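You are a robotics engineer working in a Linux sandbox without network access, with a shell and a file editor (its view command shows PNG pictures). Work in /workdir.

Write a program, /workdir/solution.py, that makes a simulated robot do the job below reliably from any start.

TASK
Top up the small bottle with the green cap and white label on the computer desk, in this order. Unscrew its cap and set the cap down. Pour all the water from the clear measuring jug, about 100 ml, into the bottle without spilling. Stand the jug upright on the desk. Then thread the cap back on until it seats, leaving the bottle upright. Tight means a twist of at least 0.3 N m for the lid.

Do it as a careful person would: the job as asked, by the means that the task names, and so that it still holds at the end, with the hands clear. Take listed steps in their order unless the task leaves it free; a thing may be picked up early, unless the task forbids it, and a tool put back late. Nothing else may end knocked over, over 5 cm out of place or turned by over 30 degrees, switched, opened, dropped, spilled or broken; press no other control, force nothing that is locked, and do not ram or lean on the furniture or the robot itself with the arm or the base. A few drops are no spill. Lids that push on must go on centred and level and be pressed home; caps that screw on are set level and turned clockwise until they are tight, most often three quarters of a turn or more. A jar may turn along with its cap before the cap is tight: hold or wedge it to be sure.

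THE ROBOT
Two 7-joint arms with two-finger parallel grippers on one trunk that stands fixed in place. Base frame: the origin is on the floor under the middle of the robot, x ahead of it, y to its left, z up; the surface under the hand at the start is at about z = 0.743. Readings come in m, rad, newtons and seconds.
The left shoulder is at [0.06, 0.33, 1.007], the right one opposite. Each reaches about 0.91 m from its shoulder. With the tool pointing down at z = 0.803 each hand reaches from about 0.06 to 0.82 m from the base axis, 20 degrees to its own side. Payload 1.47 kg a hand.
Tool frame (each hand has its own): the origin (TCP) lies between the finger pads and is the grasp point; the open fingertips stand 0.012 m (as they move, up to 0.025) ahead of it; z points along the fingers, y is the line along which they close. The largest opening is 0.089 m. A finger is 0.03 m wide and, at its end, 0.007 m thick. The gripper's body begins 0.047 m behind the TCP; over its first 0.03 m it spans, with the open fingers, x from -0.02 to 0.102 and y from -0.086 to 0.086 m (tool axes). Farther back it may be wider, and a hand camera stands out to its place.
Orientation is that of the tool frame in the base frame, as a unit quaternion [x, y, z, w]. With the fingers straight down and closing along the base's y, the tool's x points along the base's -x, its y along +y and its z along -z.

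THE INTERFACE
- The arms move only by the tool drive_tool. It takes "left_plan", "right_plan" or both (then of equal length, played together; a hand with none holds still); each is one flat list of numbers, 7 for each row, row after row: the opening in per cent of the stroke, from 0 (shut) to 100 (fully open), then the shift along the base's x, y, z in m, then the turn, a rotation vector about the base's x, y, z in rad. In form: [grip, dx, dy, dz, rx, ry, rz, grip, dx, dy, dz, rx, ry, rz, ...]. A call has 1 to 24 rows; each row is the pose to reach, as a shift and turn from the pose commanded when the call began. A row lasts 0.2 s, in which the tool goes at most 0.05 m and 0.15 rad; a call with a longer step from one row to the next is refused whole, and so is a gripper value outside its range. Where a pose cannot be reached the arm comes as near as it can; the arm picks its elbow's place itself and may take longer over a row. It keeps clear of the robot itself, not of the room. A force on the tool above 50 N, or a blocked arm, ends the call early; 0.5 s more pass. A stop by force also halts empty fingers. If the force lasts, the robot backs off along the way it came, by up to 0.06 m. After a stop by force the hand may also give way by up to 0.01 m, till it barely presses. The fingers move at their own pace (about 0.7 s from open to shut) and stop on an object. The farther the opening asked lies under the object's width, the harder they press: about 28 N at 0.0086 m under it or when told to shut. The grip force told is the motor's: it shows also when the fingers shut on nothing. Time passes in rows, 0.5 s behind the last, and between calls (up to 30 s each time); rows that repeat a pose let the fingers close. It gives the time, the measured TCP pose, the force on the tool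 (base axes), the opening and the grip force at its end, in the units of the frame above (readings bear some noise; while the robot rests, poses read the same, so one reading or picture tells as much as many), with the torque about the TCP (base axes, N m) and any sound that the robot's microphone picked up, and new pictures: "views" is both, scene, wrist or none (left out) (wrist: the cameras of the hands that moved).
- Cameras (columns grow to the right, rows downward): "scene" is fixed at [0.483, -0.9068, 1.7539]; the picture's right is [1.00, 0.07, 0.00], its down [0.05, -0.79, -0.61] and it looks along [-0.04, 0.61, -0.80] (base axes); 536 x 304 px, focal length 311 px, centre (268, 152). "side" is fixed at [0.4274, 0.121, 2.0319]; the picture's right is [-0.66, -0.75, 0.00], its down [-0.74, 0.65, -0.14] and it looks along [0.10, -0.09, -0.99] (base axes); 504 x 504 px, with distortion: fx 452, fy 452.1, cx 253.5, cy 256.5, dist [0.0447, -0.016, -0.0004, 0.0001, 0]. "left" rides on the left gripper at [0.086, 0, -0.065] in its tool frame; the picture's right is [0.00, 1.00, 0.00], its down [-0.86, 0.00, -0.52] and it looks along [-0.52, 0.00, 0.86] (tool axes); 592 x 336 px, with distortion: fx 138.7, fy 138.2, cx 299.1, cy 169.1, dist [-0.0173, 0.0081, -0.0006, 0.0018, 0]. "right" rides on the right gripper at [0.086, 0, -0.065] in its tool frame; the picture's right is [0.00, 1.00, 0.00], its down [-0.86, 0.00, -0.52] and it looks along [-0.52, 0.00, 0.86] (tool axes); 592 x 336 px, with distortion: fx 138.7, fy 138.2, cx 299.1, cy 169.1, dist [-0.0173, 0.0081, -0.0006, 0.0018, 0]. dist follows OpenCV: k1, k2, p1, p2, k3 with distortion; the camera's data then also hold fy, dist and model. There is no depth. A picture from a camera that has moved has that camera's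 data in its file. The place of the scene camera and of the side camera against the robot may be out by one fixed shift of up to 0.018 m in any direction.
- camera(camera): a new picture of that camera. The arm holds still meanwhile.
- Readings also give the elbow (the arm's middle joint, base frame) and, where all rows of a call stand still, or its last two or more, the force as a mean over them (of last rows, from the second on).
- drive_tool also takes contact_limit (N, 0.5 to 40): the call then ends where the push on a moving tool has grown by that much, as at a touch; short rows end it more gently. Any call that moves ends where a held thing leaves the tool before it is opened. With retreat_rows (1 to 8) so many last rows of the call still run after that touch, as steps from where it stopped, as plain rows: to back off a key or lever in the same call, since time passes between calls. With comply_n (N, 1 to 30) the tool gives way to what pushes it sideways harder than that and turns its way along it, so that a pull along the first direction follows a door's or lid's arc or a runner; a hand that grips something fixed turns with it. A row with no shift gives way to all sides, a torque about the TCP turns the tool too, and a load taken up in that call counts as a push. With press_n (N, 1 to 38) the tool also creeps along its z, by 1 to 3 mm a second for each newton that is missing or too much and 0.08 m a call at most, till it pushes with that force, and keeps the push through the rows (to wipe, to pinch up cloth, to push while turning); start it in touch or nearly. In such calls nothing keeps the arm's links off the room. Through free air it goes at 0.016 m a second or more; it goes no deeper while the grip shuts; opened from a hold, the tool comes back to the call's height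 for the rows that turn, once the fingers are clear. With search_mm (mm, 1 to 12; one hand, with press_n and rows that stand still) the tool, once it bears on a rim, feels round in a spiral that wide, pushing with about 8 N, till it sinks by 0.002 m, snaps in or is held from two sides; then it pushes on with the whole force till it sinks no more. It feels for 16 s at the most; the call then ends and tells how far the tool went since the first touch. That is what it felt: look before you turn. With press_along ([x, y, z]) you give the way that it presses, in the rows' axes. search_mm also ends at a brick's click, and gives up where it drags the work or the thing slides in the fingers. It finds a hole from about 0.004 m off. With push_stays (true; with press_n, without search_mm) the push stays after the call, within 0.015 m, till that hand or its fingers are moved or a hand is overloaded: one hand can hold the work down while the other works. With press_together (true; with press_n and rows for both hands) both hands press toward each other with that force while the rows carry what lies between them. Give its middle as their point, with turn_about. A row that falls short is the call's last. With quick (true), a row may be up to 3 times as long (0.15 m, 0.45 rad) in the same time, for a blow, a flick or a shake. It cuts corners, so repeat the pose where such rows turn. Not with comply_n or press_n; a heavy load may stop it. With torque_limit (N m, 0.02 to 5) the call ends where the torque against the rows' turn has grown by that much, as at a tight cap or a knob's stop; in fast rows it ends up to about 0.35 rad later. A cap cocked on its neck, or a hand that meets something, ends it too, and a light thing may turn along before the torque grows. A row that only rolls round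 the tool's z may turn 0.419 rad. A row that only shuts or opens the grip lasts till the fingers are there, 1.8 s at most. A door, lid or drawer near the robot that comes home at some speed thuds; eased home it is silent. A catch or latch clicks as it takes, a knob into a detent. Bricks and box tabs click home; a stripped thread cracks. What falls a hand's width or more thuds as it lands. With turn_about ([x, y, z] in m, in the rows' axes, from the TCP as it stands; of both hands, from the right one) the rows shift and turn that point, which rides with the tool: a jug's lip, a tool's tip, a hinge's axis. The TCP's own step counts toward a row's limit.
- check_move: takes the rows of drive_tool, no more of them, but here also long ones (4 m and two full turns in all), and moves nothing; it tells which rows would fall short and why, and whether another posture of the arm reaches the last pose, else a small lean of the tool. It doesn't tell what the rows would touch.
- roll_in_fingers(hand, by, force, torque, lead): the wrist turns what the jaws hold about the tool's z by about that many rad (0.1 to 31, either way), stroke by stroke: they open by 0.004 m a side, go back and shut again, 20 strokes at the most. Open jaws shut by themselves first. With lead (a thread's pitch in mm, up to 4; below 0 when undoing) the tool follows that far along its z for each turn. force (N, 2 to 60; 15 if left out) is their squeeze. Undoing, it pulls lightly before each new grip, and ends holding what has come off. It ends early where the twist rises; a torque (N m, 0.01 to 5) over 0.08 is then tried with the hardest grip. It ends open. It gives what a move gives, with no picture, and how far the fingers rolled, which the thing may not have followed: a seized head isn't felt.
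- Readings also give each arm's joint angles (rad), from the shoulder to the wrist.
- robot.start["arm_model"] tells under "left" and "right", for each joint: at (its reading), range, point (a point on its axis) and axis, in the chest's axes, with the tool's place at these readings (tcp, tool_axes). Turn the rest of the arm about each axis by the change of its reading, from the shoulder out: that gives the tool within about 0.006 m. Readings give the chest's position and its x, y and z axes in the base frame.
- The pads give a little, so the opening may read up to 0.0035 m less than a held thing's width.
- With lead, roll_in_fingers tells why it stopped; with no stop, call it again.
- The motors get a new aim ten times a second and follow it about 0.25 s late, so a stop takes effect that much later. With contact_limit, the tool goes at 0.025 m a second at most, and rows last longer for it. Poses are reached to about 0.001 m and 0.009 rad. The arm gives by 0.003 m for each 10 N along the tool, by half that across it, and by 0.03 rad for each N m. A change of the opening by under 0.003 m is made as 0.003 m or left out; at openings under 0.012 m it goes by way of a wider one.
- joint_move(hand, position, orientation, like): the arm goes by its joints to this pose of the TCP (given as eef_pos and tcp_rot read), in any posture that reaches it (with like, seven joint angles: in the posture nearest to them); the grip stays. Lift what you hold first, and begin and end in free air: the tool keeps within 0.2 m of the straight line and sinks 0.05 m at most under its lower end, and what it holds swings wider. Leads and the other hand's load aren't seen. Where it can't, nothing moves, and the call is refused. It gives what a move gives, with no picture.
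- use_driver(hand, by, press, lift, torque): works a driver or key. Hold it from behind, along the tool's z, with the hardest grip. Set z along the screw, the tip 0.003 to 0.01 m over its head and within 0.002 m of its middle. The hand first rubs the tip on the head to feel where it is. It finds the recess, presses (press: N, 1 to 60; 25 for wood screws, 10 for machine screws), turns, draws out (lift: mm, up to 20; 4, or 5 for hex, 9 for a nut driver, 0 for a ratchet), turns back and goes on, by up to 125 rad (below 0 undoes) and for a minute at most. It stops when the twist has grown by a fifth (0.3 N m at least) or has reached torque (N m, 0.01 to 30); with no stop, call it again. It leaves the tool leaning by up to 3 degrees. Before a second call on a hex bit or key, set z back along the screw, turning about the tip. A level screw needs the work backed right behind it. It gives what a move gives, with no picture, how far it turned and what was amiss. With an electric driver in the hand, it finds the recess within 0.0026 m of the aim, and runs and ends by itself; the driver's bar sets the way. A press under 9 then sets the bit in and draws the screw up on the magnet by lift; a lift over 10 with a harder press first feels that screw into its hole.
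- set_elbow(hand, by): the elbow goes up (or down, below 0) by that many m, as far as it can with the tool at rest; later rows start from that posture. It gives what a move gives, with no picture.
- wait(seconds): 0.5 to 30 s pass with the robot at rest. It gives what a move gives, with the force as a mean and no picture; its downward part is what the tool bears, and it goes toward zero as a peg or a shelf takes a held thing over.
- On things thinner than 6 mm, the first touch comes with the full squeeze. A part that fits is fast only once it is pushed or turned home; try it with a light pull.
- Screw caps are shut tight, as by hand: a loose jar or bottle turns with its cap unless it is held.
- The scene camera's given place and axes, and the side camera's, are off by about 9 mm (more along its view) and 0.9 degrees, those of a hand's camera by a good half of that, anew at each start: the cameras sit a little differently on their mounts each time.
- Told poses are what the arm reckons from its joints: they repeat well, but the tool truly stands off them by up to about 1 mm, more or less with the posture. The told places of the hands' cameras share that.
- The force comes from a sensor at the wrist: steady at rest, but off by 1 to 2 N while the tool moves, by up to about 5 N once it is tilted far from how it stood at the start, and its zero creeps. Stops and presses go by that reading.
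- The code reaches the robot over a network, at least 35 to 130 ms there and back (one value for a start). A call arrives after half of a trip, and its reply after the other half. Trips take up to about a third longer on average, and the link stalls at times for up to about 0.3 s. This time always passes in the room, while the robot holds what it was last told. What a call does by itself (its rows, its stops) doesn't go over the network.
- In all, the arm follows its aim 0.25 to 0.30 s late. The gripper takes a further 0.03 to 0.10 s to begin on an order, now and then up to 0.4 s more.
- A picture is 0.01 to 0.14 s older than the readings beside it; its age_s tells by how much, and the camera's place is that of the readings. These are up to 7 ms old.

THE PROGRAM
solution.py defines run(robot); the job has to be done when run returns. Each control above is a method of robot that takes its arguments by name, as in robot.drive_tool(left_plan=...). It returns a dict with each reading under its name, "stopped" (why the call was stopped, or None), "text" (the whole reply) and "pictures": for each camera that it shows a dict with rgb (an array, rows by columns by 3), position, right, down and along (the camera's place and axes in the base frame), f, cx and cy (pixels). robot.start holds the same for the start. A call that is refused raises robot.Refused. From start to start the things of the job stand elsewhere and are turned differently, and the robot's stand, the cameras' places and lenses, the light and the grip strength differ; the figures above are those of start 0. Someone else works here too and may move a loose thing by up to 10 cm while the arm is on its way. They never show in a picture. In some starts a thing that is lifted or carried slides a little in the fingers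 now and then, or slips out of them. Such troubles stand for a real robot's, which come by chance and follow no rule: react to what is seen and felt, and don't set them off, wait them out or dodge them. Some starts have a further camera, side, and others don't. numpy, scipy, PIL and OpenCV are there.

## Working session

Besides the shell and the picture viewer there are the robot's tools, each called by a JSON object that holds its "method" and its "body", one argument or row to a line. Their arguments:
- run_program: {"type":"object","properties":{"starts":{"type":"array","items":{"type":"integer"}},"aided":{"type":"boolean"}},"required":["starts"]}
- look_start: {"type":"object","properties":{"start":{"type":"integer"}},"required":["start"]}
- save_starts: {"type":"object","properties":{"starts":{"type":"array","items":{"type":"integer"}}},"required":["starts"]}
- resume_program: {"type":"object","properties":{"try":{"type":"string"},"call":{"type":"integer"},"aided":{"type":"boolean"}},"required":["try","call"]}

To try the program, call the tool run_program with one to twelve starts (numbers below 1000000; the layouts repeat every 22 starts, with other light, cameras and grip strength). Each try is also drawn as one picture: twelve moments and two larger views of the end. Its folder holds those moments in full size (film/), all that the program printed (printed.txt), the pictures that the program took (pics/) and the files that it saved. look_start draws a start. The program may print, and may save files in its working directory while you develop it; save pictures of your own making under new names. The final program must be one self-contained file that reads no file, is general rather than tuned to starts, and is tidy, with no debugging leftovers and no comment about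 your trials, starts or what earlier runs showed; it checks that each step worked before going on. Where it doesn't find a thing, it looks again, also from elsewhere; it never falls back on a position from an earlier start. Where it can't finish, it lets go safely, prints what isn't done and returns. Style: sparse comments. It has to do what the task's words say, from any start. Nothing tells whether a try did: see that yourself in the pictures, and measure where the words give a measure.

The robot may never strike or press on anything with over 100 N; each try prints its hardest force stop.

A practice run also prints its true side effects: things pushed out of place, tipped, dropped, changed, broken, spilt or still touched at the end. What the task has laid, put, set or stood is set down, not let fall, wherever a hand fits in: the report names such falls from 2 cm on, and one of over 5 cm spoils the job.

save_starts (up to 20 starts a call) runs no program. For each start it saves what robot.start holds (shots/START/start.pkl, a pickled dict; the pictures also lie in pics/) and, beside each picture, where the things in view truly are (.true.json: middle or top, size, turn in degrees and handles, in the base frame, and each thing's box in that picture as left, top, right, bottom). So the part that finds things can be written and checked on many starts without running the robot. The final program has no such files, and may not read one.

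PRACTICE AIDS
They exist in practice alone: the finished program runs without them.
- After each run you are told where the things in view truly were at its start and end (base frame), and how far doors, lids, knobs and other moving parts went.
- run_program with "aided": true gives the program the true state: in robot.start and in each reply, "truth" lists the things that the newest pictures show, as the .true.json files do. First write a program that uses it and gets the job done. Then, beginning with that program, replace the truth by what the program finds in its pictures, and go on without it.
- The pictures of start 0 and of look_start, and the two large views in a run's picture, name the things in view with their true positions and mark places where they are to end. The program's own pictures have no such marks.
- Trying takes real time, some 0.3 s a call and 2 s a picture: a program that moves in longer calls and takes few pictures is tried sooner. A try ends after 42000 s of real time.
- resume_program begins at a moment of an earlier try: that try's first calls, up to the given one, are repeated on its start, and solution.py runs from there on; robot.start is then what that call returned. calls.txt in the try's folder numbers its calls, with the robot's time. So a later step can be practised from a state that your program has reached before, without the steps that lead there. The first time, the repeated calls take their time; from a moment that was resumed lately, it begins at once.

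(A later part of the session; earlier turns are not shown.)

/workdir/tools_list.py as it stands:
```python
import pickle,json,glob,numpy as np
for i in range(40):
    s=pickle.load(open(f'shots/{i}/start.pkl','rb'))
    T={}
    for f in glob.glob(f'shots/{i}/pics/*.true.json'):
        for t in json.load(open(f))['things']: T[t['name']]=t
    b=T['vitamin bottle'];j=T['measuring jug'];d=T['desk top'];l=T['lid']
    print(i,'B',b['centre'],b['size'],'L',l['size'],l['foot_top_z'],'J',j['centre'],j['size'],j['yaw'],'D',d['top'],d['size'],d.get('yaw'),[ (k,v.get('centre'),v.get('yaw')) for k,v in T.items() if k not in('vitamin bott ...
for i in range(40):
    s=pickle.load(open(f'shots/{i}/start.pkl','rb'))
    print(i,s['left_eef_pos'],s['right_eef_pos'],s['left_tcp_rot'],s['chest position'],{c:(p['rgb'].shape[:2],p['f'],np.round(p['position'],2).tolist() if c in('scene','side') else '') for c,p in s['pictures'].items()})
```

```bash
cd /workdir && cat dev/vis.py && cat dev/kin.py && cat dev/e4.py
```

```text
from base import *
from scipy.optimize import least_squares
from scipy import ndimage
DESK=.743; CAP_R=.023; CAP_H=.02
class View:
    def __init__(s, pic, fix=np.zeros(6)):
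        s.pic = pic; s.rgb = pic['rgb']
        A = np.column_stack([pic['right'], pic['down'], pic['along']])
        s.at = pic['position'] + A @ fix[:3]; s.axes = A @ rot(fix[3:6])
        s.f = np.array([pic['f'], pic.get('fy', pic['f'])]); s.c = np.array([pic['cx'], pic['cy']]) - 0.5
        s.dist = np.array(pic.get('dist', np.zeros(5)), float)
    def project(s, P):
        q = (P - s.at) @ s.axes; z = np.maximum(q[..., 2], 1e-3); x, y = q[..., 0] / z, q[..., 1] / z
        k1, k2, p1, p2, k3 = s.dist; r = x * x + y * y; g = 1 + r * (k1 + r * (k2 + r * k3))
        return np.stack([x * g + 2 * p1 * x * y + p2 * (r + 2 * x * x), y * g + p1 * (r + 2 * y * y) + 2 * p2 * x * y], -1) * s.f + s.c
    def rays(s, uv):
        n = cv2.undistortPoints(((np.reshape(uv, (-1, 1, 2)) - s.c) / s.f), np.eye(3), s.dist)[:, 0]
        return np.column_stack([n, np.ones(len(n))]) @ s.axes.T
    def on_plane(s, uv, z):
        d = s.rays(uv); return s.at + d * ((z - s.at[2]) / d[:, 2:])
    def plan(s, c, z, half, res):
        g = np.arange(-half, half, res)
        X, Y = np.meshgrid(c[0] + g, c[1] - g)
        uv = s.project(np.stack([X, Y, 0 * X + z], -1)).astype(np.float32)
        return cv2.remap(s.rgb, uv[..., 0], uv[..., 1], cv2.INTER_CUBIC)
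def green_blobs(rgb):
    im = cv2.GaussianBlur(rgb.astype(np.float32), (0, 0), 0.7); r, g, b = im.transpose(2, 0, 1)
    core = (g - r > 0.35 * g) & (g - r > 14) & (g - b > 0.1 * g) & (b > 0.8 * r)
    lab, n = ndimage.label(core); out = []
    for k, box in enumerate(ndimage.find_objects(lab), 1):
        if (lab[box] == k).sum() < 12: continue
        box = tuple(slice(max(s.start - 4, 0), s.stop + 4) for s in box)
        m = lab[box] == k; e = (g - r)[box]
        inner = ndimage.binary_erosion(m, iterations=2)
        if not inner.any(): inner = m
        level = cv2.GaussianBlur(e * inner, (0, 0), 2.5) / np.maximum(cv2.GaussianBlur(inner.astype(np.float32), (0, 0), 2.5), 1e-6)
        outer = ~ndimage.binary_dilation(m, iterations=2)
        back = cv2.GaussianBlur(e * outer, (0, 0), 2.0) / np.maximum(cv2.GaussianBlur(outer.astype(np.float32), (0, 0), 2.0), 1e-6)
        share = np.where(inner, 1, np.where(outer, 0, (e - back) / np.maximum(level - back, 10))).astype(np.float32)
        big = cv2.resize(share, None, fx=6, fy=6, interpolation=cv2.INTER_LINEAR) > 0.5
        cs = cv2.findContours(big.astype(np.uint8), cv2.RETR_EXTERNAL, cv2.CHAIN_APPROX_NONE)[0]
        c = max(cs, key=len)[:, 0]
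        out.append((c + 0.5) / 6 - 0.5 + [box[1].start, box[0].start])
    return out
TH = np.linspace(0, 2 * np.pi, 96, endpoint=False); RING = np.column_stack([np.cos(TH), np.sin(TH), 0 * TH]); WAYS = RING[::3, :2]
def cap_points(top, rr=.0215, bev=.001):
    return top + np.vstack([RING * (CAP_R - bev), RING * CAP_R - UP * bev, RING * CAP_R - UP * CAP_H, RING * rr - UP * .025])
def reach(uv): return (uv @ WAYS.T).max(0)
def match(v, top):
    want = reach(v.project(cap_points(top)))
    return min((reach(c) for c in green_blobs(v.rgb)), key=lambda h: np.abs(h - want).mean())
def calibrate(pics, top, free_z=False):
    H = [match(View(p), top) for p in pics]
    def res(x):
        t = np.array([x[6], x[7], top[2] + x[9]])
        return np.concatenate([(reach(View(p, x[:6]).project(cap_points(t))) + x[8] - h) / .5 for p, h in zip(pics, H)] + [x[:3] / .006, x[3:6] / .008, [x[8] / .3, x[9] / (.002 if free_z else 1e-5)]])
    r = least_squares(res, np.r_[np.zeros(6), top[:2], 0, 0], x_scale=[.001] * 8 + [.1, .001], loss='soft_l1')
    return r.x, r.fun[:-8].reshape(len(pics), -1) * .5
from base import *
S0=pickle.load(open('/workdir/shots/0/start.pkl','rb'))
class Arm:
    def __init__(s,h):
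        m=S0['arm_model'][h]; s.at=np.array(m['at']); s.pt=np.array(m['point'])+S0['chest position']; s.ax=np.array(m['axis']); s.ax/=np.linalg.norm(s.ax,axis=1)[:,None]
        s.tcp=np.array(m['tcp'])+S0['chest position']; s.R=np.array(m['tool_axes']).T; s.rng=np.array(m['range'])
    def fk(s,q):
        R=np.eye(3);t=np.zeros(3);P=[];Ax=[]
        Rs=Rot.from_rotvec(s.ax*(np.array(q)-s.at)[:,None]).as_matrix()
        for i in range(7):
            P.append(R@s.pt[i]+t);Ax.append(R@s.ax[i])
            t=t+R@(s.pt[i]-Rs[i]@s.pt[i]);R=R@Rs[i]
        return R@s.tcp+t,R@s.R,np.array(P),np.array(Ax)
    def ik(s,p,R,q,it=30):
        q=np.array(q,float)
        for _ in range(it):
            p0,R0,P,Ax=s.fk(q);e=np.r_[p-p0,rotvec(R@R0.T)*.3]
            if np.linalg.norm(e)<1e-4:break
            J=np.vstack([np.cross(Ax,p0-P).T,Ax.T*.3])
            d=J.T@np.linalg.solve(J@J.T+1e-4*np.eye(6),e);q+=d*min(1,.3/np.abs(d).max())
        return q
    def path(s,q,p,R,n=20):
        p0,R0,_,_=s.fk(q);w=rotvec(R@R0.T)
        for t in np.arange(1,n+1)/n: q=s.ik(p0+(p-p0)*t,rot(w*t)@R0,q)
        return q
L=Arm('left');Rr=Arm('right')
if __name__=='__main__':
    print(Rr.fk([2.59, -1.574, -2.337, 2.546, -0.833, -1.206, -1.145])[:3])
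    for b in [(.353,-.03),(.419,-.005),(.569,-.161),(.506,.027),(.641,-.02),(.416,-.074),(.40,-.16)]:
        b=np.array([*b,.81])
        for h in (70,90):
            a=np.radians(h)
            q=Rr.path(Rr.at,b-heading(a)*.08+UP*.2,down(np.pi))
            q0=q.copy()
            for s in (1,):
                q=Rr.path(q0,b-heading(a)*.08+UP*.2,down(a))
                q=Rr.path(q,b-heading(a)*.08+UP*.1,level(a,.1));q1=Rr.path(q,b-heading(a)*.08,level(a,.1));q=Rr.path(q1,b,level(a,.1))
                print('R',b[:2],h,q1.round(2),q.round(2),Rr.fk(q)[2][[3,5]].round(2).tolist())
        for d in (160,180):
            a=np.radians(d); tip=b+UP*.075; ax=np.cross(UP,heading(a))
            q=L.at
            for t in (0,35,70,105):
                Rt=rot(ax*np.radians(t))
                q=L.path(q,tip+Rt@(-heading(a)*.16-UP*.02),Rt@down(a))
                if t in(0,105):print('   L',d,t,q.round(2),L.fk(q)[2][[3,5]].round(2).tolist())
def extra(r): print('   >>', [l for l in r['text'].split('\n') if not l.startswith(('left_', 'right_', 'chest', 'time'))])
def run(robot):
    A = Arms(robot); T = truth(robot.start)
    b = np.array(T['vitamin bottle']['centre']); yj = np.radians(T['measuring jug']['yaw']); j = np.array(T['measuring jug']['centre']) - heading(yj) * .014; j[2] = .743
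    top = np.array([b[0], b[1], 0.869])
    def look(h, p, R, tag):
        A.move(h, p, R); A.play(h, [A.aim[h]] * 2); return A.snap(h, tag)
    try:
        a = np.radians(90); hold = np.array([b[0], b[1], 0.812])
        p = hold - heading(a) * 0.12 + UP * 0.2; R = level(a, 0.1)
        A.last = robot.joint_move(hand='right', position=p.tolist(), orientation=Rot.from_matrix(R).as_quat().tolist(), like=[0.3, 0.3, -0.2, 2.3, 1.6, 1.7, -2.6]); A.aim['right'] = (p, R)
        A.move('right', hold - heading(a) * 0.12 + UP * 0.02)
        A.move('right', hold - heading(a) * 0.12 - UP * 0.03, step=0.002, contact_limit=3); A.show('touch', 'right'); extra(A.last)
        A.move('right', hold - heading(a) * 0.12); A.show('up', 'right')
        A.move('right', hold, contact_limit=6); A.show('lvl', 'right')
        A.jaws('right', 0)
        for yaw, off, z in [(180, 0.03, 0.16), (270, 0.03, 0.07), (360, 0.03, 0.08), (450, 0.03, 0.06)]:
            look('left', top - heading(np.radians(yaw)) * off + UP * z, down(np.radians(yaw)), 'cal')
        A.move('left', top + UP * 0.04, down(np.radians(45)), grip=65)
        z = 0.005
        for k in range(8):
            A.move('left', top + UP * z, down(np.radians(45)), turn=0.3 if k else 0.1); A.jaws('left', 0)
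            z += 0.003 / 4
            A.move('left', top + UP * z, down(np.radians(135))); A.play('left', [A.aim['left']] * 2); f0 = A.last['left_mean force'][2]; m = A.last['left_moment']
            A.play('left', [(top + UP * (z + .002), A.aim['left'][1])] * 4); f1 = A.last['left_mean force'][2]
            T = truth(A.snap('right', 'stroke')); print(k, z, f0, f1, m, T['lid']['foot_top_z'], T['lid']['yaw'], T['vitamin bottle']['foot_top_z'], A.last['right_mean force'], A.last['left_eef_pos'])
            if f1 > -0.8 and k > 1: break
            A.move('left', top + UP * z); A.jaws('left', 62)
        A.move('left', top + UP * 0.06, contact_limit=5); A.show('lift', 'left'); look('left', None, down(np.radians(90)), 'cap')
        spot = np.array([0.42, 0.04, 0.743])
        A.move('left', spot + UP * 0.19, down(np.radians(90)))
        A.move('left', spot + UP * 0.19, down(np.radians(135))); A.show('over', 'left')
        spot = np.array([0.575, 0.04, 0.743])
        A.move('left', spot + UP * 0.19, down(np.radians(0)))
        A.move('left', spot + UP * 0.04, contact_limit=5)
        A.move('left', spot + UP * 0.015, step=0.001, contact_limit=2.5); A.show('set', 'left'); extra(A.last)
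        A.jaws('left', 65); A.show('set', 'left'); look('left', spot + UP * 0.21, None, 'capdown')
        A.move('left', j + UP * 0.21, down(np.radians(270)))
        g = j + heading(yj) * .087 + UP * .122
        look('left', g + UP * 0.08, down(yj + np.pi), 'pre')
        A.move('left', g, contact_limit=5); A.show('down', 'left'); A.snap('left', 'around')
        A.jaws('left', 30); A.jaws('left', 0); A.show('shut', 'left'); print(truth(A.snap('left', 'shut'))['measuring jug'])
        print(truth(look('left', g + UP * 0.02, None, 'lifted'))['measuring jug']); A.show('lift', 'left'); print(A.last['left_mean force'])
        A.snap('right', 'jugside')
        print(truth(look('left', j + [0.087, 0, 0.122 + 0.04], down(np.pi), 'lifted'))['measuring jug']); A.show('lift', 'left')
        A.snap('right', 'jugside')
    finally:
        A.dump()
```

```bash
cd /workdir && cat dev/e6.py dev/e7.py dev/an3.py dev/sheet.py dev/p.sh dev/tail.py; cat shots/5/pics/*scene*.true.json | head -120
```

```text
def extra(r): print('   >>', [l for l in r['text'].split('\n') if not l.startswith(('left_', 'right_', 'chest', 'time'))])
def run(robot):
    A = Arms(robot)
    def jug():
        t = truth(robot.check_move(left_plan=[A.grip['left'], 0, 0, 0, 0, 0, 0]))['measuring jug']; y = np.radians(t['yaw']); j = np.array(t['centre']) - heading(y) * .014; j[2] = .743
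        return j, y, t['tilt']
    try:
        A.snap('left'); A.snap('right', 'back')
        j, y, _ = jug(); g = j + heading(y) * .076 + UP * .126; R = down(y - np.pi / 2)
        A.move('left', [g[0], g[1], .925], R, grip=75); A.move('left', g, contact_limit=4); A.jaws('left', 58); A.jaws('left', 0); A.snap('left', 'shut')
        A.move('left', g + UP * .04, step=.01)
        neck = np.array([.4886, -.0388, .866]); tipv = np.array([-.148, 0, .017])
        def pose(t, tip):
            Q = rot(np.array([0, -np.radians(t), 0])); return tip - Q @ tipv, Q @ down(1.5 * np.pi)
        A.move('left', *pose(0, neck + [0, .13, .06]), step=.02, turn=.08)
        A.last = robot.set_elbow(hand='left', by=.2); A.show('elbow', 'left'); extra(A.last)
        A.move('left', *pose(30, neck + [.005, 0, .07]), step=.02, turn=.08); A.show('30', 'left')
        A.play('left', [pose(t, neck + [.005, 0, .07 - (t - 30) / 30 * .052]) for t in range(33, 61, 3)]); A.show('60', 'left'); extra(A.last)
        for t in range(62, 104, 2):
            A.play('left', [pose(t - 2 + k / 4, neck + [.005, 0, .016]) for k in range(1, 9)] + [pose(t, neck + [.005, 0, .016])] * 2)
            A.snap('right', 'pour'); r = A.last
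            print(t, r['left_mean force'], r['left_moment'], r['right_mean force'], r['left_joint angles'], r.get('sound'), r['stopped'])
            if t % 10 == 0: A.snap('left', 'pour')
        extra(A.last); A.snap('scene')
    finally:
        A.dump()
def run(robot):
    A = Arms(robot); A.grip['left'] = 0
    try:
        neck = np.array([.4886, -.0388, .866]); tipv = np.array([-.148, 0, .017])
        def pose(t, tip):
            Q = rot(np.array([0, -np.radians(t), 0])); return tip - Q @ tipv, Q @ down(1.5 * np.pi)
        A.aim['left'] = pose(60, neck + [.005, 0, .018])
        tip = neck + [X, Y, Z]
        A.move('left', *pose(60, tip), step=.003); A.snap('right')
        for ts in CALLS:
            A.play('left', [pose(t, tip) for t in ts]); A.snap('right', 'pour'); r = A.last
            print(ts[-1], r['time_s'], r['left_contact_force'], r['left_moment'], r['stopped'])
        A.snap('left')
    finally:
        A.dump()
from vis import *
from sheet import sheet
log=pickle.load(open('../runs/005_start5/log.pkl','rb'))
pics=[l['pic'] for l in log if l['tag']=='cal']
x,r=calibrate(pics,np.array([.488,-.039,.869]));print((x[:3]*1000).round(1),np.degrees(x[3:6]).round(2),x[6:9],r.std(1).round(2))
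j=np.array([.488,.139,.743]);u=heading(np.radians(74));w=np.cross(UP,u)
def patch(v,o,a,b,ra,rb,res=.00025,gain=2.0):
    A,B=np.meshgrid(np.arange(*ra,res),np.arange(rb[1],rb[0],-res))
    uv=v.project(o+A[...,None]*a+B[...,None]*b).astype(np.float32)
    im=cv2.remap(v.rgb,uv[...,0],uv[...,1],cv2.INTER_CUBIC).astype(float)
    im=np.clip((im-np.median(im))*gain+110,0,255).astype(np.uint8)[...,::-1].copy()
    for t in np.arange(-.2,.2,.01):
        for s in np.arange(-.2,.2,.01):
            cv2.circle(im,(int(round((t-ra[0])/res)),int(round((rb[1]-s)/res))),2 if round(t*100)%5==0 and round(s*100)%5==0 else 0,(0,255,255),-1)
    return im
if __name__=='__main__':
    V=[View(l['pic'],x) for l in log if l['tag']=='jug']; Sd=[View(l['pic'],x) for l in log if l['tag']=='side']
    ims=[patch(v,j+UP*.145,u,w,(-.1,.1),(-.07,.07)) for v in V[:3]]+[patch(Sd[-1],j,u,UP,(-.1,.1),(0,.16))]
    sheet(ims,'../view/a.png',2,1)
import cv2,numpy as np,sys
def sheet(files,out,cols=2,scale=1.4,crop=None):
    ims=[]
    for f in files:
        im=cv2.imread(f) if isinstance(f,str) else f
        if crop: im=im[crop[1]:crop[3],crop[0]:crop[2]]
        im=cv2.resize(im,None,fx=scale,fy=scale,interpolation=cv2.INTER_CUBIC)
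        if isinstance(f,str): cv2.putText(im,f.split('/')[-1],(5,15),0,0.5,(0,255,255),1)
        ims.append(im)
    H=max(i.shape[0] for i in ims);W=max(i.shape[1] for i in ims)
    ims=[cv2.copyMakeBorder(i,0,H-i.shape[0],0,W-i.shape[1],0) for i in ims]
    while len(ims)%cols: ims.append(ims[0]*0)
    cv2.imwrite(out,np.vstack([np.hstack(ims[k:k+cols]) for k in range(0,len(ims),cols)]))
if __name__=='__main__':
    crop=None if sys.argv[3]=='-' else [int(v) for v in sys.argv[3].split(',')]
    sheet(sys.argv[4:],'/workdir/view/a.png',int(sys.argv[1]),float(sys.argv[2]),crop)
d=$(ls -d /workdir/runs/* | tail -1); echo $d; cut -c1-${1:-330} $d/printed.txt | sed 's/ el \[[^]]*\]//; s/  */ /g'
_run = run
def run(robot):
    try: _run(robot)
    finally: print(' ' * 3000)
{"time_s": 0.0, "things": [{"name": "vitamin bottle", "centre": [0.488, -0.039, 0.804], "size": [0.062, 0.062, 0.123], "yaw": -39.0, "tilt": 0, "foot_top_z": [0.743, 0.866], "box": [271, 129, 284, 149]}, {"name": "measuring jug", "centre": [0.488, 0.139, 0.815], "size": [0.173, 0.12, 0.145], "yaw": 74.0, "tilt": 0, "foot_top_z": [0.743, 0.888], "handles": [[0.511, 0.216, 0.823]], "box": [261, 90, 286, 128]}, {"name": "desk top", "top": [0.67, -0.09, 0.743], "size": [0.58, 0.98], "yaw": 0.0}, {"name": "lid", "centre": [0.488, -0.039, 0.859], "size": [0.046, 0.046, 0.02], "yaw": -39.0, "tilt": 0, "foot_top_z": [0.849, 0.869], "box": [273, 123, 283, 133]}, {"name": "laptop lid", "centre": [0.485, -0.295, 0.761], "handles": [[0.374, -0.293, 0.761]], "moves": "turns", "axis": [0.02, 1.0, 0.0], "pivot": [0.597, -0.297, 0.761], "now": -0.0, "shut_open": [0.0, 112.0], "box": [255, 155, 314, 218]}, {"name": "laptop", "centre": [0.488, -0.295, 0.749], "size": [0.33, 0.225, 0.013], "yaw": -91.0, "tilt": 0, "foot_top_z":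 [0.743, 0.756], "box": [261, 158, 315, 220]}]}
```

```bash
cd /workdir && python3 tools_list.py | head -50; ls runs/005_start5/pics runs/006_start5/pics runs/003_start0/pics; python3 dev/sheet.py 2 1.5 - shots/5/pics/000_left.png shots/5/pics/000_right.png shots/5/pics/000_scene.png shots/5/pics/000_side.png 2>&1 | tail -1; ls shots/5/pics
```

```text
0 B [0.419, -0.005, 0.804] [0.062, 0.062, 0.123] L [0.046, 0.046, 0.02] [0.849, 0.869] J [0.485, 0.133, 0.815] [0.173, 0.12, 0.145] 12.0 D [0.67, -0.14, 0.743] [0.58, 0.98] 0.0 [('power bank', [0.52, 0.28, 0.75], 70.0)]
1 B [0.569, -0.161, 0.804] [0.062, 0.062, 0.123] L [0.046, 0.046, 0.02] [0.849, 0.869] J [0.479, 0.047, 0.815] [0.173, 0.12, 0.145] 98.0 D [0.72, -0.19, 0.743] [0.58, 0.98] 0.0 [('laptop lid', [0.535, -0.395, 0.761], None), ('laptop', [0.538, -0.395, 0.749], -91.0), ('power bank', [0.57, 0.23, 0.75], 70.0)]
2 B [0.408, -0.005, 0.804] [0.062, 0.062, 0.123] L [0.046, 0.046, 0.02] [0.849, 0.869] J [0.406, 0.13, 0.815] [0.173, 0.12, 0.145] 180.0 D [0.62, -0.09, 0.743] [0.58, 0.98] 0.0 [('power bank', [0.47, 0.33, 0.75], 70.0), ('computer z key', [0.607, 0.097, 0.76], None), ('computer space key', [0.585, 0.024, 0.76], None), ('computer x key', [0.608, 0.077, 0.76], None), ('computer c key', [0.608, 0.057, 0.76], None), ('computer v key', [0.608, 0.037, 0.76], None), ('computer a key', [0.628, 0.103, 0.76], None), ('computer s key', [0.629, 0.083, 0.76], None), ('computer b key', [0.609, 0.017, 0.76], None), ('computer d key', [0.629, 0.063, 0.76], None), ('computer f key', [0.629, 0.043, 0.76], None), ('computer n key', [0.609, -0.003, 0.76], None)]
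3 B [0.45, -0.071, 0.804] [0.062, 0.062, 0.123] L [0.046, 0.046, 0.02] [0.849, 0.869] J [0.45, 0.113, 0.815] [0.173, 0.12, 0.145] 147.0 D [0.67, -0.14, 0.743] [0.58, 0.98] 0.0 [('power bank', [0.52, 0.28, 0.75], 70.0)]
4 B [0.471, -0.034, 0.804] [0.062, 0.062, 0.123] L [0.046, 0.046, 0.02] [0.849, 0.869] J [0.493, 0.145, 0.815] [0.173, 0.12, 0.145] 104.0 D [0.67, -0.09, 0.743] [0.58, 0.98] 0.0 []
5 B [0.488, -0.039, 0.804] [0.062, 0.062, 0.123] L [0.046, 0.046, 0.02] [0.849, 0.869] J [0.488, 0.139, 0.815] [0.173, 0.12, 0.145] 74.0 D [0.67, -0.09, 0.743] [0.58, 0.98] 0.0 [('laptop lid', [0.485, -0.295, 0.761], None), ('laptop', [0.488, -0.295, 0.749], -91.0)]
6 B [0.505, -0.011, 0.804] [0.062, 0.062, 0.123] L [0.046, 0.046, 0.02] [0.849, 0.869] J [0.438, 0.156, 0.815] [0.173, 0.12, 0.145] 113.0 D [0.67, -0.09, 0.743] [0.58, 0.98] 0.0 [('laptop lid', [0.485, -0.295, 0.761], None), ('laptop', [0.488, -0.295, 0.749], -91.0)]
7 B [0.486, -0.048, 0.804] [0.062, 0.062, 0.123] L [0.046, 0.046, 0.02] [0.849, 0.869] J [0.473, 0.1, 0.815] [0.173, 0.12, 0.145] -145.0 D [0.67, -0.14, 0.743] [0.58, 0.98] 0.0 []
8 B [0.403, 0.017, 0.804] [0.062, 0.062, 0.123] L [0.046, 0.046, 0.02] [0.849, 0.869] J [0.453, 0.144, 0.815] [0.173, 0.12, 0.145] -7.0 D [0.67, -0.09, 0.743] [0.58, 0.98] 0.0 []
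9 B [0.405, -0.02, 0.804] [0.062, 0.062, 0.123] L [0.046, 0.046, 0.02] [0.849, 0.869] J [0.392, 0.124, 0.815] [0.173, 0.12, 0.145] 3.0 D [0.62, -0.09, 0.743] [0.58, 0.98] 0.0 []
10 B [0.465, -0.054, 0.804] [0.062, 0.062, 0.123] L [0.046, 0.046, 0.02] [0.849, 0.869] J [0.461, 0.117, 0.815] [0.173, 0.12, 0.145] 12.0 D [0.67, -0.09, 0.743] [0.58, 0.98] 0.0 [('laptop lid', [0.485, -0.295, 0.761], None)]
11 B [0.416, -0.074, 0.804] [0.062, 0.062, 0.123] L [0.046, 0.046, 0.02] [0.849, 0.869] J [0.469, 0.119, 0.815] [0.173, 0.12, 0.145] -173.0 D [0.67, -0.14, 0.743] [0.58, 0.98] 0.0 [('laptop lid', [0.485, -0.345, 0.761], None), ('laptop', [0.488, -0.345, 0.749], -91.0), ('display cable plug', [0.614, -0.367, 0.75], -91.0), ('computer number pad 0 key', [0.662, -0.212, 0.76], None), ('computer number pad 3 key', [0.684, -0.254, 0.76], None), ('computer number pad 2 key', [0.683, -0.233, 0.76], None), ('computer number pad 1 key', [0.683, -0.212, 0.76], None), ('monitor screen', [0.852, -0.2, 1.054], None), ('computer number pad 6 key', [0.705, -0.254, 0.76], None), ('computer number pad 5 key', [0.704, -0.233, 0.76], None), ('computer number pad 4 key', [0.704, -0.212, 0.76], None), ('computer enter key', [0.682, -0.145, 0.76], None)]
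12 B [0.482, -0.124, 0.804] [0.062, 0.062, 0.123] L [0.046, 0.046, 0.02] [0.849, 0.869] J [0.548, 0.071, 0.815] [0.173, 0.12, 0.145] 124.0 D [0.72, -0.14, 0.743] [0.58, 0.98] 0.0 [('laptop lid', [0.535, -0.345, 0.761], None), ('laptop', [0.538, -0.345, 0.749], -91.0), ('power bank', [0.57, 0.28, 0.75], 70.0)]
13 B [0.413, -0.051, 0.804] [0.062, 0.062, 0.123] L [0.046, 0.046, 0.02] [0.849, 0.869] J [0.489, 0.103, 0.815] [0.173, 0.12, 0.145] 24.0 D [0.67, -0.14, 0.743] [0.58, 0.98] 0.0 [('laptop lid', [0.485, -0.345, 0.761], None), ('laptop', [0.488, -0.345, 0.749], -91.0), ('power bank', [0.52, 0.28, 0.75], 70.0)]
14 B [0.423, -0.038, 0.804] [0.062, 0.062, 0.123] L [0.046, 0.046, 0.02] [0.849, 0.869] J [0.497, 0.12, 0.815] [0.173, 0.12, 0.145] -22.0 D [0.67, -0.14, 0.743] [0.58, 0.98] 0.0 [('laptop lid', [0.485, -0.345, 0.761], None), ('laptop', [0.488, -0.345, 0.749], -91.0)]
15 B [0.506, 0.027, 0.804] [0.062, 0.062, 0.123] L [0.046, 0.046, 0.02] [0.849, 0.869] J [0.37, 0.052, 0.815] [0.173, 0.12, 0.145] -93.0 D [0.62, -0.09, 0.743] [0.58, 0.98] 0.0 [('power bank', [0.47, 0.33, 0.75], 70.0)]
16 B [0.432, -0.04, 0.804] [0.062, 0.062, 0.123] L [0.046, 0.046, 0.02] [0.849, 0.869] J [0.464, 0.093, 0.815] [0.173, 0.12, 0.145] -177.0 D [0.67, -0.14, 0.743] [0.58, 0.98] 0.0 []
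17 B [0.446, -0.057, 0.804] [0.062, 0.062, 0.123] L [0.046, 0.046, 0.02] [0.849, 0.869] J [0.431, 0.156, 0.815] [0.173, 0.12, 0.145] 154.0 D [0.62, -0.09, 0.743] [0.58, 0.98] 0.0 [('computer space key', [0.585, 0.024, 0.76], None), ('computer z key', [0.607, 0.097, 0.76], None), ('computer x key', [0.608, 0.077, 0.76], None), ('computer c key', [0.608, 0.057, 0.76], None), ('computer v key', [0.608, 0.037, 0.76], None), ('computer b key', [0.609, 0.017, 0.76], None), ('computer a key', [0.628, 0.103, 0.76], None), ('computer s key', [0.629, 0.083, 0.76], None), ('computer d key', [0.629, 0.063, 0.76], None), ('computer n key', [0.609, -0.003, 0.76], None), ('power bank', [0.47, 0.33, 0.75], 70.0), ('computer f key', [0.629, 0.043, 0.76], None)]
18 B [0.506, -0.125, 0.804] [0.062, 0.062, 0.123] L [0.046, 0.046, 0.02] [0.849, 0.869] J [0.467, 0.085, 0.815] [0.173, 0.12, 0.145] -132.0 D [0.67, -0.14, 0.743] [0.58, 0.98] 0.0 [('power bank', [0.52, 0.28, 0.75], 70.0)]
19 B [0.641, -0.02, 0.804] [0.062, 0.062, 0.123] L [0.046, 0.046, 0.02] [0.849, 0.869] J [0.585, 0.129, 0.815] [0.173, 0.12, 0.145] 93.0 D [0.82, -0.09, 0.743] [0.58, 0.98] 0.0 []
20 B [0.527, -0.041, 0.804] [0.062, 0.062, 0.123] L [0.046, 0.046, 0.02] [0.849, 0.869] J [0.522, 0.119, 0.815] [0.173, 0.12, 0.145] 47.0 D [0.72, -0.09, 0.743] [0.58, 0.98] 0.0 []
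21 B [0.353, -0.03, 0.804] [0.062, 0.062, 0.123] L [0.046, 0.046, 0.02] [0.849, 0.869] J [0.424, 0.172, 0.815] [0.173, 0.12, 0.145] -2.0 D [0.62, -0.09, 0.743] [0.58, 0.98] 0.0 []
22 B [0.419, -0.005, 0.804] [0.062, 0.062, 0.123] L [0.046, 0.046, 0.02] [0.849, 0.869] J [0.485, 0.133, 0.815] [0.173, 0.12, 0.145] 12.0 D [0.67, -0.14, 0.743] [0.58, 0.98] 0.0 []
23 B [0.569, -0.161, 0.804] [0.062, 0.062, 0.123] L [0.046, 0.046, 0.02] [0.849, 0.869] J [0.479, 0.047, 0.815] [0.173, 0.12, 0.145] 98.0 D [0.72, -0.19, 0.743] [0.58, 0.98] 0.0 [('laptop lid', [0.535, -0.395, 0.761], None), ('laptop', [0.538, -0.395, 0.749], -91.0)]
24 B [0.408, -0.005, 0.804] [0.062, 0.062, 0.123] L [0.046, 0.046, 0.02] [0.849, 0.869] J [0.406, 0.13, 0.815] [0.173, 0.12, 0.145] 180.0 D [0.62, -0.09, 0.743] [0.58, 0.98] 0.0 [('laptop lid', [0.435, -0.295, 0.761], None), ('laptop', [0.438, -0.295, 0.749], -91.0)]
25 B [0.45, -0.071, 0.804] [0.062, 0.062, 0.123] L [0.046, 0.046, 0.02] [0.849, 0.869] J [0.45, 0.113, 0.815] [0.173, 0.12, 0.145] 147.0 D [0.67, -0.14, 0.743] [0.58, 0.98] 0.0 [('laptop lid', [0.485, -0.345, 0.761], None), ('laptop', [0.488, -0.345, 0.749], -91.0), ('power bank', [0.52, 0.28, 0.75], 70.0)]
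26 B [0.471, -0.034, 0.804] [0.062, 0.062, 0.123] L [0.046, 0.046, 0.02] [0.849, 0.869] J [0.493, 0.145, 0.815] [0.173, 0.12, 0.145] 104.0 D [0.67, -0.09, 0.743] [0.58, 0.98] 0.0 []
27 B [0.488, -0.039, 0.804] [0.062, 0.062, 0.123] L [0.046, 0.046, 0.02] [0.849, 0.869] J [0.488, 0.139, 0.815] [0.173, 0.12, 0.145] 74.0 D [0.67, -0.09, 0.743] [0.58, 0.98] 0.0 [('laptop lid', [0.485, -0.295, 0.761], None), ('laptop', [0.488, -0.295, 0.749], -91.0)]
28 B [0.505, -0.011, 0.804] [0.062, 0.062, 0.123] L [0.046, 0.046, 0.02] [0.849, 0.869] J [0.438, 0.156, 0.815] [0.173, 0.12, 0.145] 113.0 D [0.67, -0.09, 0.743] [0.58, 0.98] 0.0 [('laptop lid', [0.485, -0.295, 0.761], None), ('laptop', [0.488, -0.295, 0.749], -91.0), ('computer number pad 0 key', [0.662, -0.162, 0.76], None)]
29 B [0.486, -0.048, 0.804] [0.062, 0.062, 0.123] L [0.046, 0.046, 0.02] [0.849, 0.869] J [0.473, 0.1, 0.815] [0.173, 0.12, 0.145] -145.0 D [0.67, -0.14, 0.743] [0.58, 0.98] 0.0 []
30 B [0.403, 0.017, 0.804] [0.062, 0.062, 0.123] L [0.046, 0.046, 0.02] [0.849, 0.869] J [0.453, 0.144, 0.815] [0.173, 0.12, 0.145] -7.0 D [0.67, -0.09, 0.743] [0.58, 0.98] 0.0 [('laptop lid', [0.485, -0.295, 0.761], None), ('laptop', [0.488, -0.295, 0.749], -91.0)]
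31 B [0.405, -0.02, 0.804] [0.062, 0.062, 0.123] L [0.046, 0.046, 0.02] [0.849, 0.869] J [0.392, 0.124, 0.815] [0.173, 0.12, 0.145] 3.0 D [0.62, -0.09, 0.743] [0.58, 0.98] 0.0 [('laptop lid', [0.435, -0.295, 0.761], None), ('laptop', [0.438, -0.295, 0.749], -91.0), ('power bank', [0.47, 0.33, 0.75], 70.0), ('computer z key', [0.607, 0.097, 0.76], None), ('computer space key', [0.585, 0.024, 0.76], None), ('computer x key', [0.608, 0.077, 0.76], None), ('computer c key', [0.608, 0.057, 0.76], None), ('computer a key', [0.628, 0.103, 0.76], None), ('computer s key', [0.629, 0.083, 0.76], None), ('computer d key', [0.629, 0.063, 0.76], None), ('monitor screen', [0.802, -0.15, 1.054], None), ('computer number pad 1 key', [0.633, -0.162, 0.76], None)]
32 B [0.465, -0.054, 0.804] [0.062, 0.062, 0.123] L [0.046, 0.046, 0.02] [0.849, 0.869] J [0.461, 0.117, 0.815] [0.173, 0.12, 0.145] 12.0 D [0.67, -0.09, 0.743] [0.58, 0.98] 0.0 []
33 B [0.416, -0.074, 0.804] [0.062, 0.062, 0.123] L [0.046, 0.046, 0.02] [0.849, 0.869] J [0.469, 0.119, 0.815] [0.173, 0.12, 0.145] -173.0 D [0.67, -0.14, 0.743] [0.58, 0.98] 0.0 []
34 B [0.482, -0.124, 0.804] [0.062, 0.062, 0.123] L [0.046, 0.046, 0.02] [0.849, 0.869] J [0.548, 0.071, 0.815] [0.173, 0.12, 0.145] 124.0 D [0.72, -0.14, 0.743] [0.58, 0.98] 0.0 [('power bank', [0.57, 0.28, 0.75], 70.0)]
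35 B [0.413, -0.051, 0.804] [0.062, 0.062, 0.123] L [0.046, 0.046, 0.02] [0.849, 0.869] J [0.489, 0.103, 0.815] [0.173, 0.12, 0.145] 24.0 D [0.67, -0.14, 0.743] [0.58, 0.98] 0.0 [('laptop lid', [0.485, -0.345, 0.761], None), ('laptop', [0.488, -0.345, 0.749], -91.0)]
36 B [0.423, -0.038, 0.804] [0.062, 0.062, 0.123] L [0.046, 0.046, 0.02] [0.849, 0.869] J [0.497, 0.12, 0.815] [0.173, 0.12, 0.145] -22.0 D [0.67, -0.14, 0.743] [0.58, 0.98] 0.0 [('laptop lid', [0.485, -0.345, 0.761], None), ('power bank', [0.52, 0.28, 0.75], 70.0), ('laptop', [0.488, -0.345, 0.749], -91.0)]
37 B [0.506, 0.027, 0.804] [0.062, 0.062, 0.123] L [0.046, 0.046, 0.02] [0.849, 0.869] J [0.37, 0.052, 0.815] [0.173, 0.12, 0.145] -93.0 D [0.62, -0.09, 0.743] [0.58, 0.98] 0.0 [('laptop lid', [0.435, -0.295, 0.761], None), ('laptop', [0.438, -0.295, 0.749], -91.0)]
38 B [0.432, -0.04, 0.804] [0.062, 0.062, 0.123] L [0.046, 0.046, 0.02] [0.849, 0.869] J [0.464, 0.093, 0.815] [0.173, 0.12, 0.145] -177.0 D [0.67, -0.14, 0.743] [0.58, 0.98] 0.0 []
39 B [0.446, -0.057, 0.804] [0.062, 0.062, 0.123] L [0.046, 0.046, 0.02] [0.849, 0.869] J [0.431, 0.156, 0.815] [0.173, 0.12, 0.145] 154.0 D [0.62, -0.09, 0.743] [0.58, 0.98] 0.0 [('power bank', [0.47, 0.33, 0.75], 70.0), ('computer z key', [0.607, 0.097, 0.76], None), ('computer space key', [0.585, 0.024, 0.76], None), ('computer x key', [0.608, 0.077, 0.76], None), ('computer c key', [0.608, 0.057, 0.76], None), ('computer v key', [0.608, 0.037, 0.76], None), ('computer a key', [0.628, 0.103, 0.76], None), ('computer s key', [0.629, 0.083, 0.76], None), ('computer b key', [0.609, 0.017, 0.76], None), ('computer d key', [0.629, 0.063, 0.76], None)]
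0 [0.3559, 0.1625, 1.109] [0.3533, -0.1685, 1.1706] [0.0, 1.0, 0.0, 0.0] [0.0001, -0.0001, 1.0068] {'scene': ((304, 536), 311.3, [0.48, -0.91, 1.75]), 'right': ((336, 592), 138.7, ''), 'left': ((336, 592), 138.7, ''), 'side': ((504, 504), 452.0, [0.43, 0.12, 2.03])}
1 [0.3831, 0.0805, 1.1182] [0.3823, -0.2597, 1.1014] [0.0, 1.0, -0.001, 0.001] [0.0001, -0.0001, 1.0069] {'scene': ((304, 536), 319.7, [0.45, -1.06, 1.61]), 'right': ((336, 592), 138.7, ''), 'left': ((336, 592), 138.7, ''), 'side': ((504, 504), 433.6, [0.48, -0.03, 2.05])}
2 [0.3652, 0.1413, 1.1017] [0.3576, -0.1587, 1.1947] [0.0, 1.0, 0.0, 0.0] [0.0002, -0.0002, 1.007] {'scene': ((304, 536), 320.0, [0.36, -0.78, 1.79]), 'right': ((336, 592), 138.7, ''), 'left': ((336, 592), 138.7, ''), 'side': ((504, 504), 501.6, [0.51, -0.17, 2.06])}
3 [0.3662, 0.1392, 1.1167] [0.3246, -0.2178, 1.1828] [0.0, 1.0, 0.0, 0.0] [-0.0001, -0.0001, 1.007] {'scene': ((304, 536), 417.6, [0.65, -1.21, 1.93]), 'right': ((336, 592), 138.7, ''), 'left': ((336, 592), 138.7, ''), 'side': ((504, 504), 673.4, [0.32, 0.11, 2.0])}
4 [0.3743, 0.1154, 1.1551] [0.3496, -0.1759, 1.2012] [0.0, 1.0, 0.0, 0.0] [0.0002, -0.0, 1.0069] {'scene': ((304, 536), 322.7, [0.52, -0.91, 1.68]), 'right': ((336, 592), 138.7, ''), 'left': ((336, 592), 138.7, ''), 'side': ((504, 504), 673.4, [0.61, -0.32, 2.03])}
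5 [0.3546, 0.1662, 1.1648] [0.3577, -0.1603, 1.0999] [0.0, 1.0, 0.0, 0.0] [0.0001, 0.0004, 1.0071] {'scene': ((304, 536), 417.6, [0.32, -1.41, 2.2]), 'right': ((336, 592), 138.7, ''), 'left': ((336, 592), 138.7, ''), 'side': ((504, 504), 580.3, [0.32, -0.16, 2.01])}
6 [0.348, 0.1798, 1.1888] [0.35, -0.1756, 1.1151] [0.0, 1.0, 0.0, 0.0] [-0.0001, -0.0001, 1.007] {'scene': ((304, 536), 313.5, [0.38, -0.85, 1.73]), 'right': ((336, 592), 138.7, ''), 'left': ((336, 592), 138.7, ''), 'side': ((504, 504), 461.0, [0.46, 0.1, 2.04])}
7 [0.3784, 0.101, 1.1873] [0.3303, -0.2101, 1.1818] [0.0, 1.0, 0.001, 0.0] [0.0, 0.0, 1.0071] {'scene': ((304, 536), 294.0, [0.18, -0.99, 1.49]), 'right': ((336, 592), 138.7, ''), 'left': ((336, 592), 138.7, ''), 'side': ((504, 504), 673.4, [0.69, 0.08, 2.03])}
8 [0.337, 0.1989, 1.1534] [0.3768, -0.1067, 1.163] [-0.002, 1.0, -0.003, -0.001] [0.0001, -0.0002, 1.0071] {'scene': ((304, 536), 362.6, [0.09, -0.81, 1.67]), 'right': ((336, 592), 138.7, ''), 'left': ((336, 592), 138.7, ''), 'side': ((504, 504), 669.3, [0.23, 0.17, 1.99])}
9 [0.3619, 0.1501, 1.2031] [0.3508, -0.1728, 1.1954] [0.0, 1.0, 0.0, 0.0] [0.0001, -0.0, 1.0069] {'scene': ((304, 536), 335.8, [0.36, -0.9, 1.69]), 'right': ((336, 592), 138.7, ''), 'left': ((336, 592), 138.7, ''), 'side': ((504, 504), 587.8, [0.17, -0.18, 2.01])}
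runs/003_start0/pics:
000_left.json
000_left.png
000_right.json
000_right.png
000_scene.json
000_scene.png
000_side.json
000_side.png
002_left.json
002_left.png
004_left.json
004_left.png
007_left.json
007_left.png
011_right.json
011_right.png
012_scene.json
012_scene.png
014_right.json
014_right.png
017_right.json
017_right.png
018_scene.json
018_scene.png
020_right.json
020_right.png
022_right.json
022_right.png
023_scene.json
023_scene.png
024_side.json
024_side.png
025_left.json
025_left.png

runs/005_start5/pics:
000_left.json
000_left.png
000_right.json
000_right.png
000_scene.json
000_scene.png
000_side.json
000_side.png
004_left.json
004_left.png
007_left.json
007_left.png
011_left.json
011_left.png
015_left.json
015_left.png
020_left.json
020_left.png
023_left.json
023_left.png
027_left.json
027_left.png
030_left.json
030_left.png
035_left.json
035_left.png
038_left.json
038_left.png

runs/006_start5/pics:
000_left.json
000_left.png
000_right.json
000_right.png
000_scene.json
000_scene.png
000_side.json
000_side.png
012_left.json
012_left.png
015_left.json
015_left.png
019_left.json
019_left.png
023_left.json
023_left.png
031_right.json
031_right.png
041_right.json
041_right.png
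051_right.json
051_right.png
061_right.json
061_right.png
066_left.json
066_left.png
078_left.json
078_left.png
083_left.json
083_left.png
086_left.json
086_left.png
089_left.json
089_left.png
092_left.json
092_left.png
093_right.json
093_right.png
097_left.json
097_left.png
098_right.json
098_right.png
000_left.json
000_left.png
000_left.true.json
000_right.json
000_right.png
000_right.true.json
000_scene.json
000_scene.png
000_scene.true.json
000_side.json
000_side.png
000_side.true.json
```

View /workdir/view/a.png

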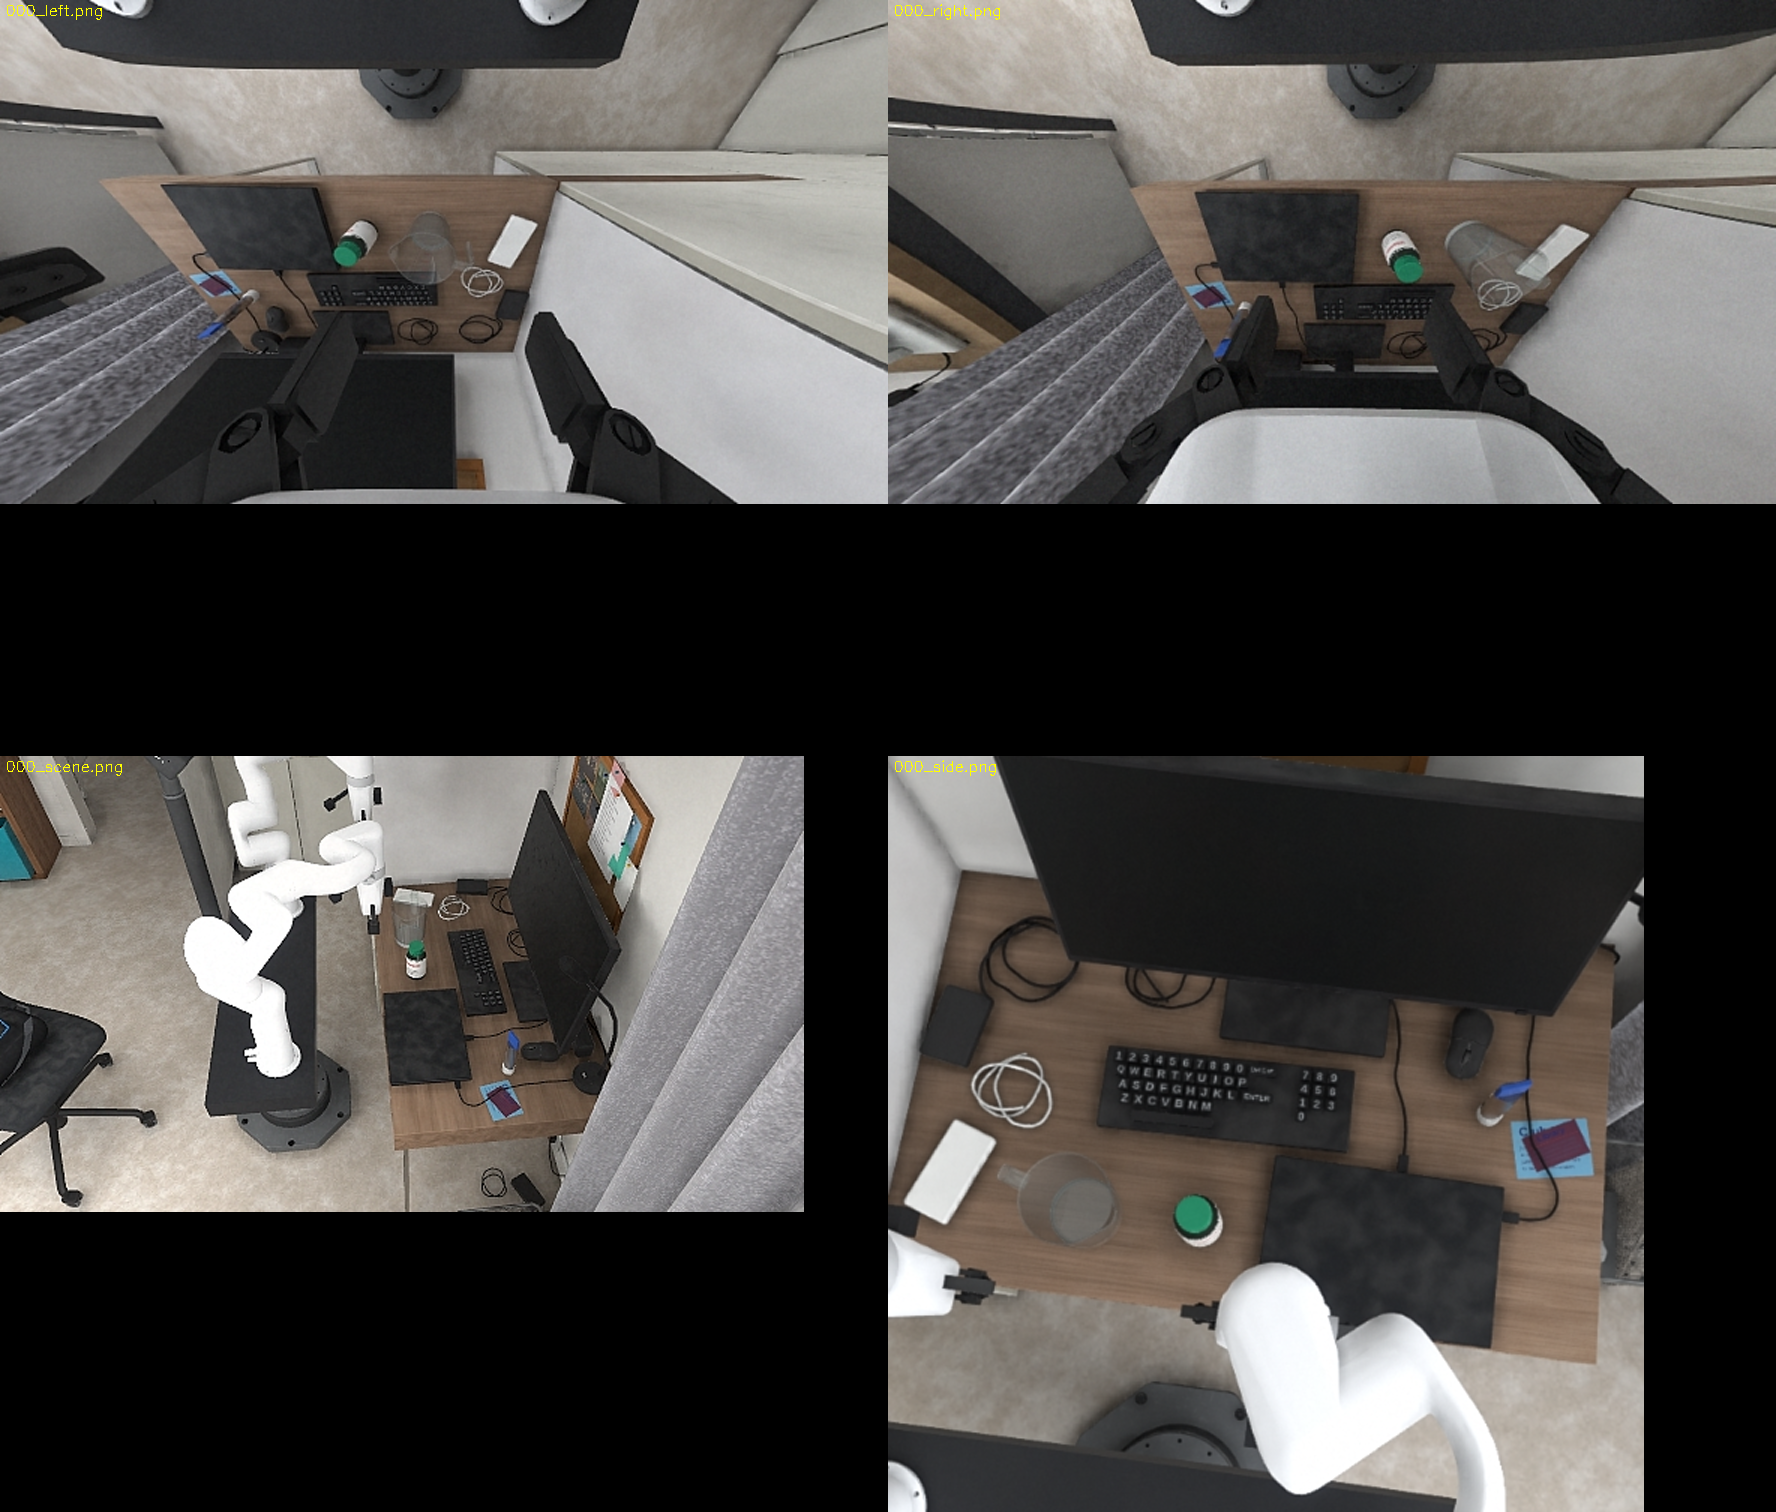

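```bash
cd /workdir && P=runs/005_start5/pics; python3 dev/sheet.py 2 1.5 - $P/004_left.png $P/007_left.png $P/011_left.png $P/015_left.png $P/020_left.png $P/023_left.png runs/010_start5/pics/0{66,7?}_left.png; ls runs/010_start5/pics | head -30
```

```text
085_left.json
085_left.png
086_right.json
086_right.png
093_left.json
093_left.png
102_right.json
102_right.png
104_right.json
104_right.png
106_right.json
106_right.png
109_right.json
109_right.png
111_right.json
111_right.png
112_left.json
112_left.png
114_right.json
114_right.png
117_right.json
117_right.png
119_right.json
119_right.png
121_right.json
121_right.png
124_right.json
124_right.png
125_left.json
125_left.png[ WARN:0@0.045] global loadsave.cpp:275 findDecoder imread_('runs/010_start5/pics/066_left.png'): can't open/read file: check file path/integrity
Traceback (most recent call last):
  File "/workdir/dev/sheet.py", line 16, in <module>
    sheet(sys.argv[4:],'/workdir/view/a.png',int(sys.argv[1]),float(sys.argv[2]),crop)
    ~~~~~^^^^^^^^^^^^^^^^^^^^^^^^^^^^^^^^^^^^^^^^^^^^^^^^^^^^^^^^^^^^^^^^^^^^^^^^^^^^^
  File "/workdir/dev/sheet.py", line 7, in sheet
    im=cv2.resize(im,None,fx=scale,fy=scale,interpolation=cv2.INTER_CUBIC)
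cv2.error: OpenCV(4.12.0) /io/opencv/modules/imgproc/src/resize.cpp:4208: error: (-215:Assertion failed) !ssize.empty() in function 'resize'
```

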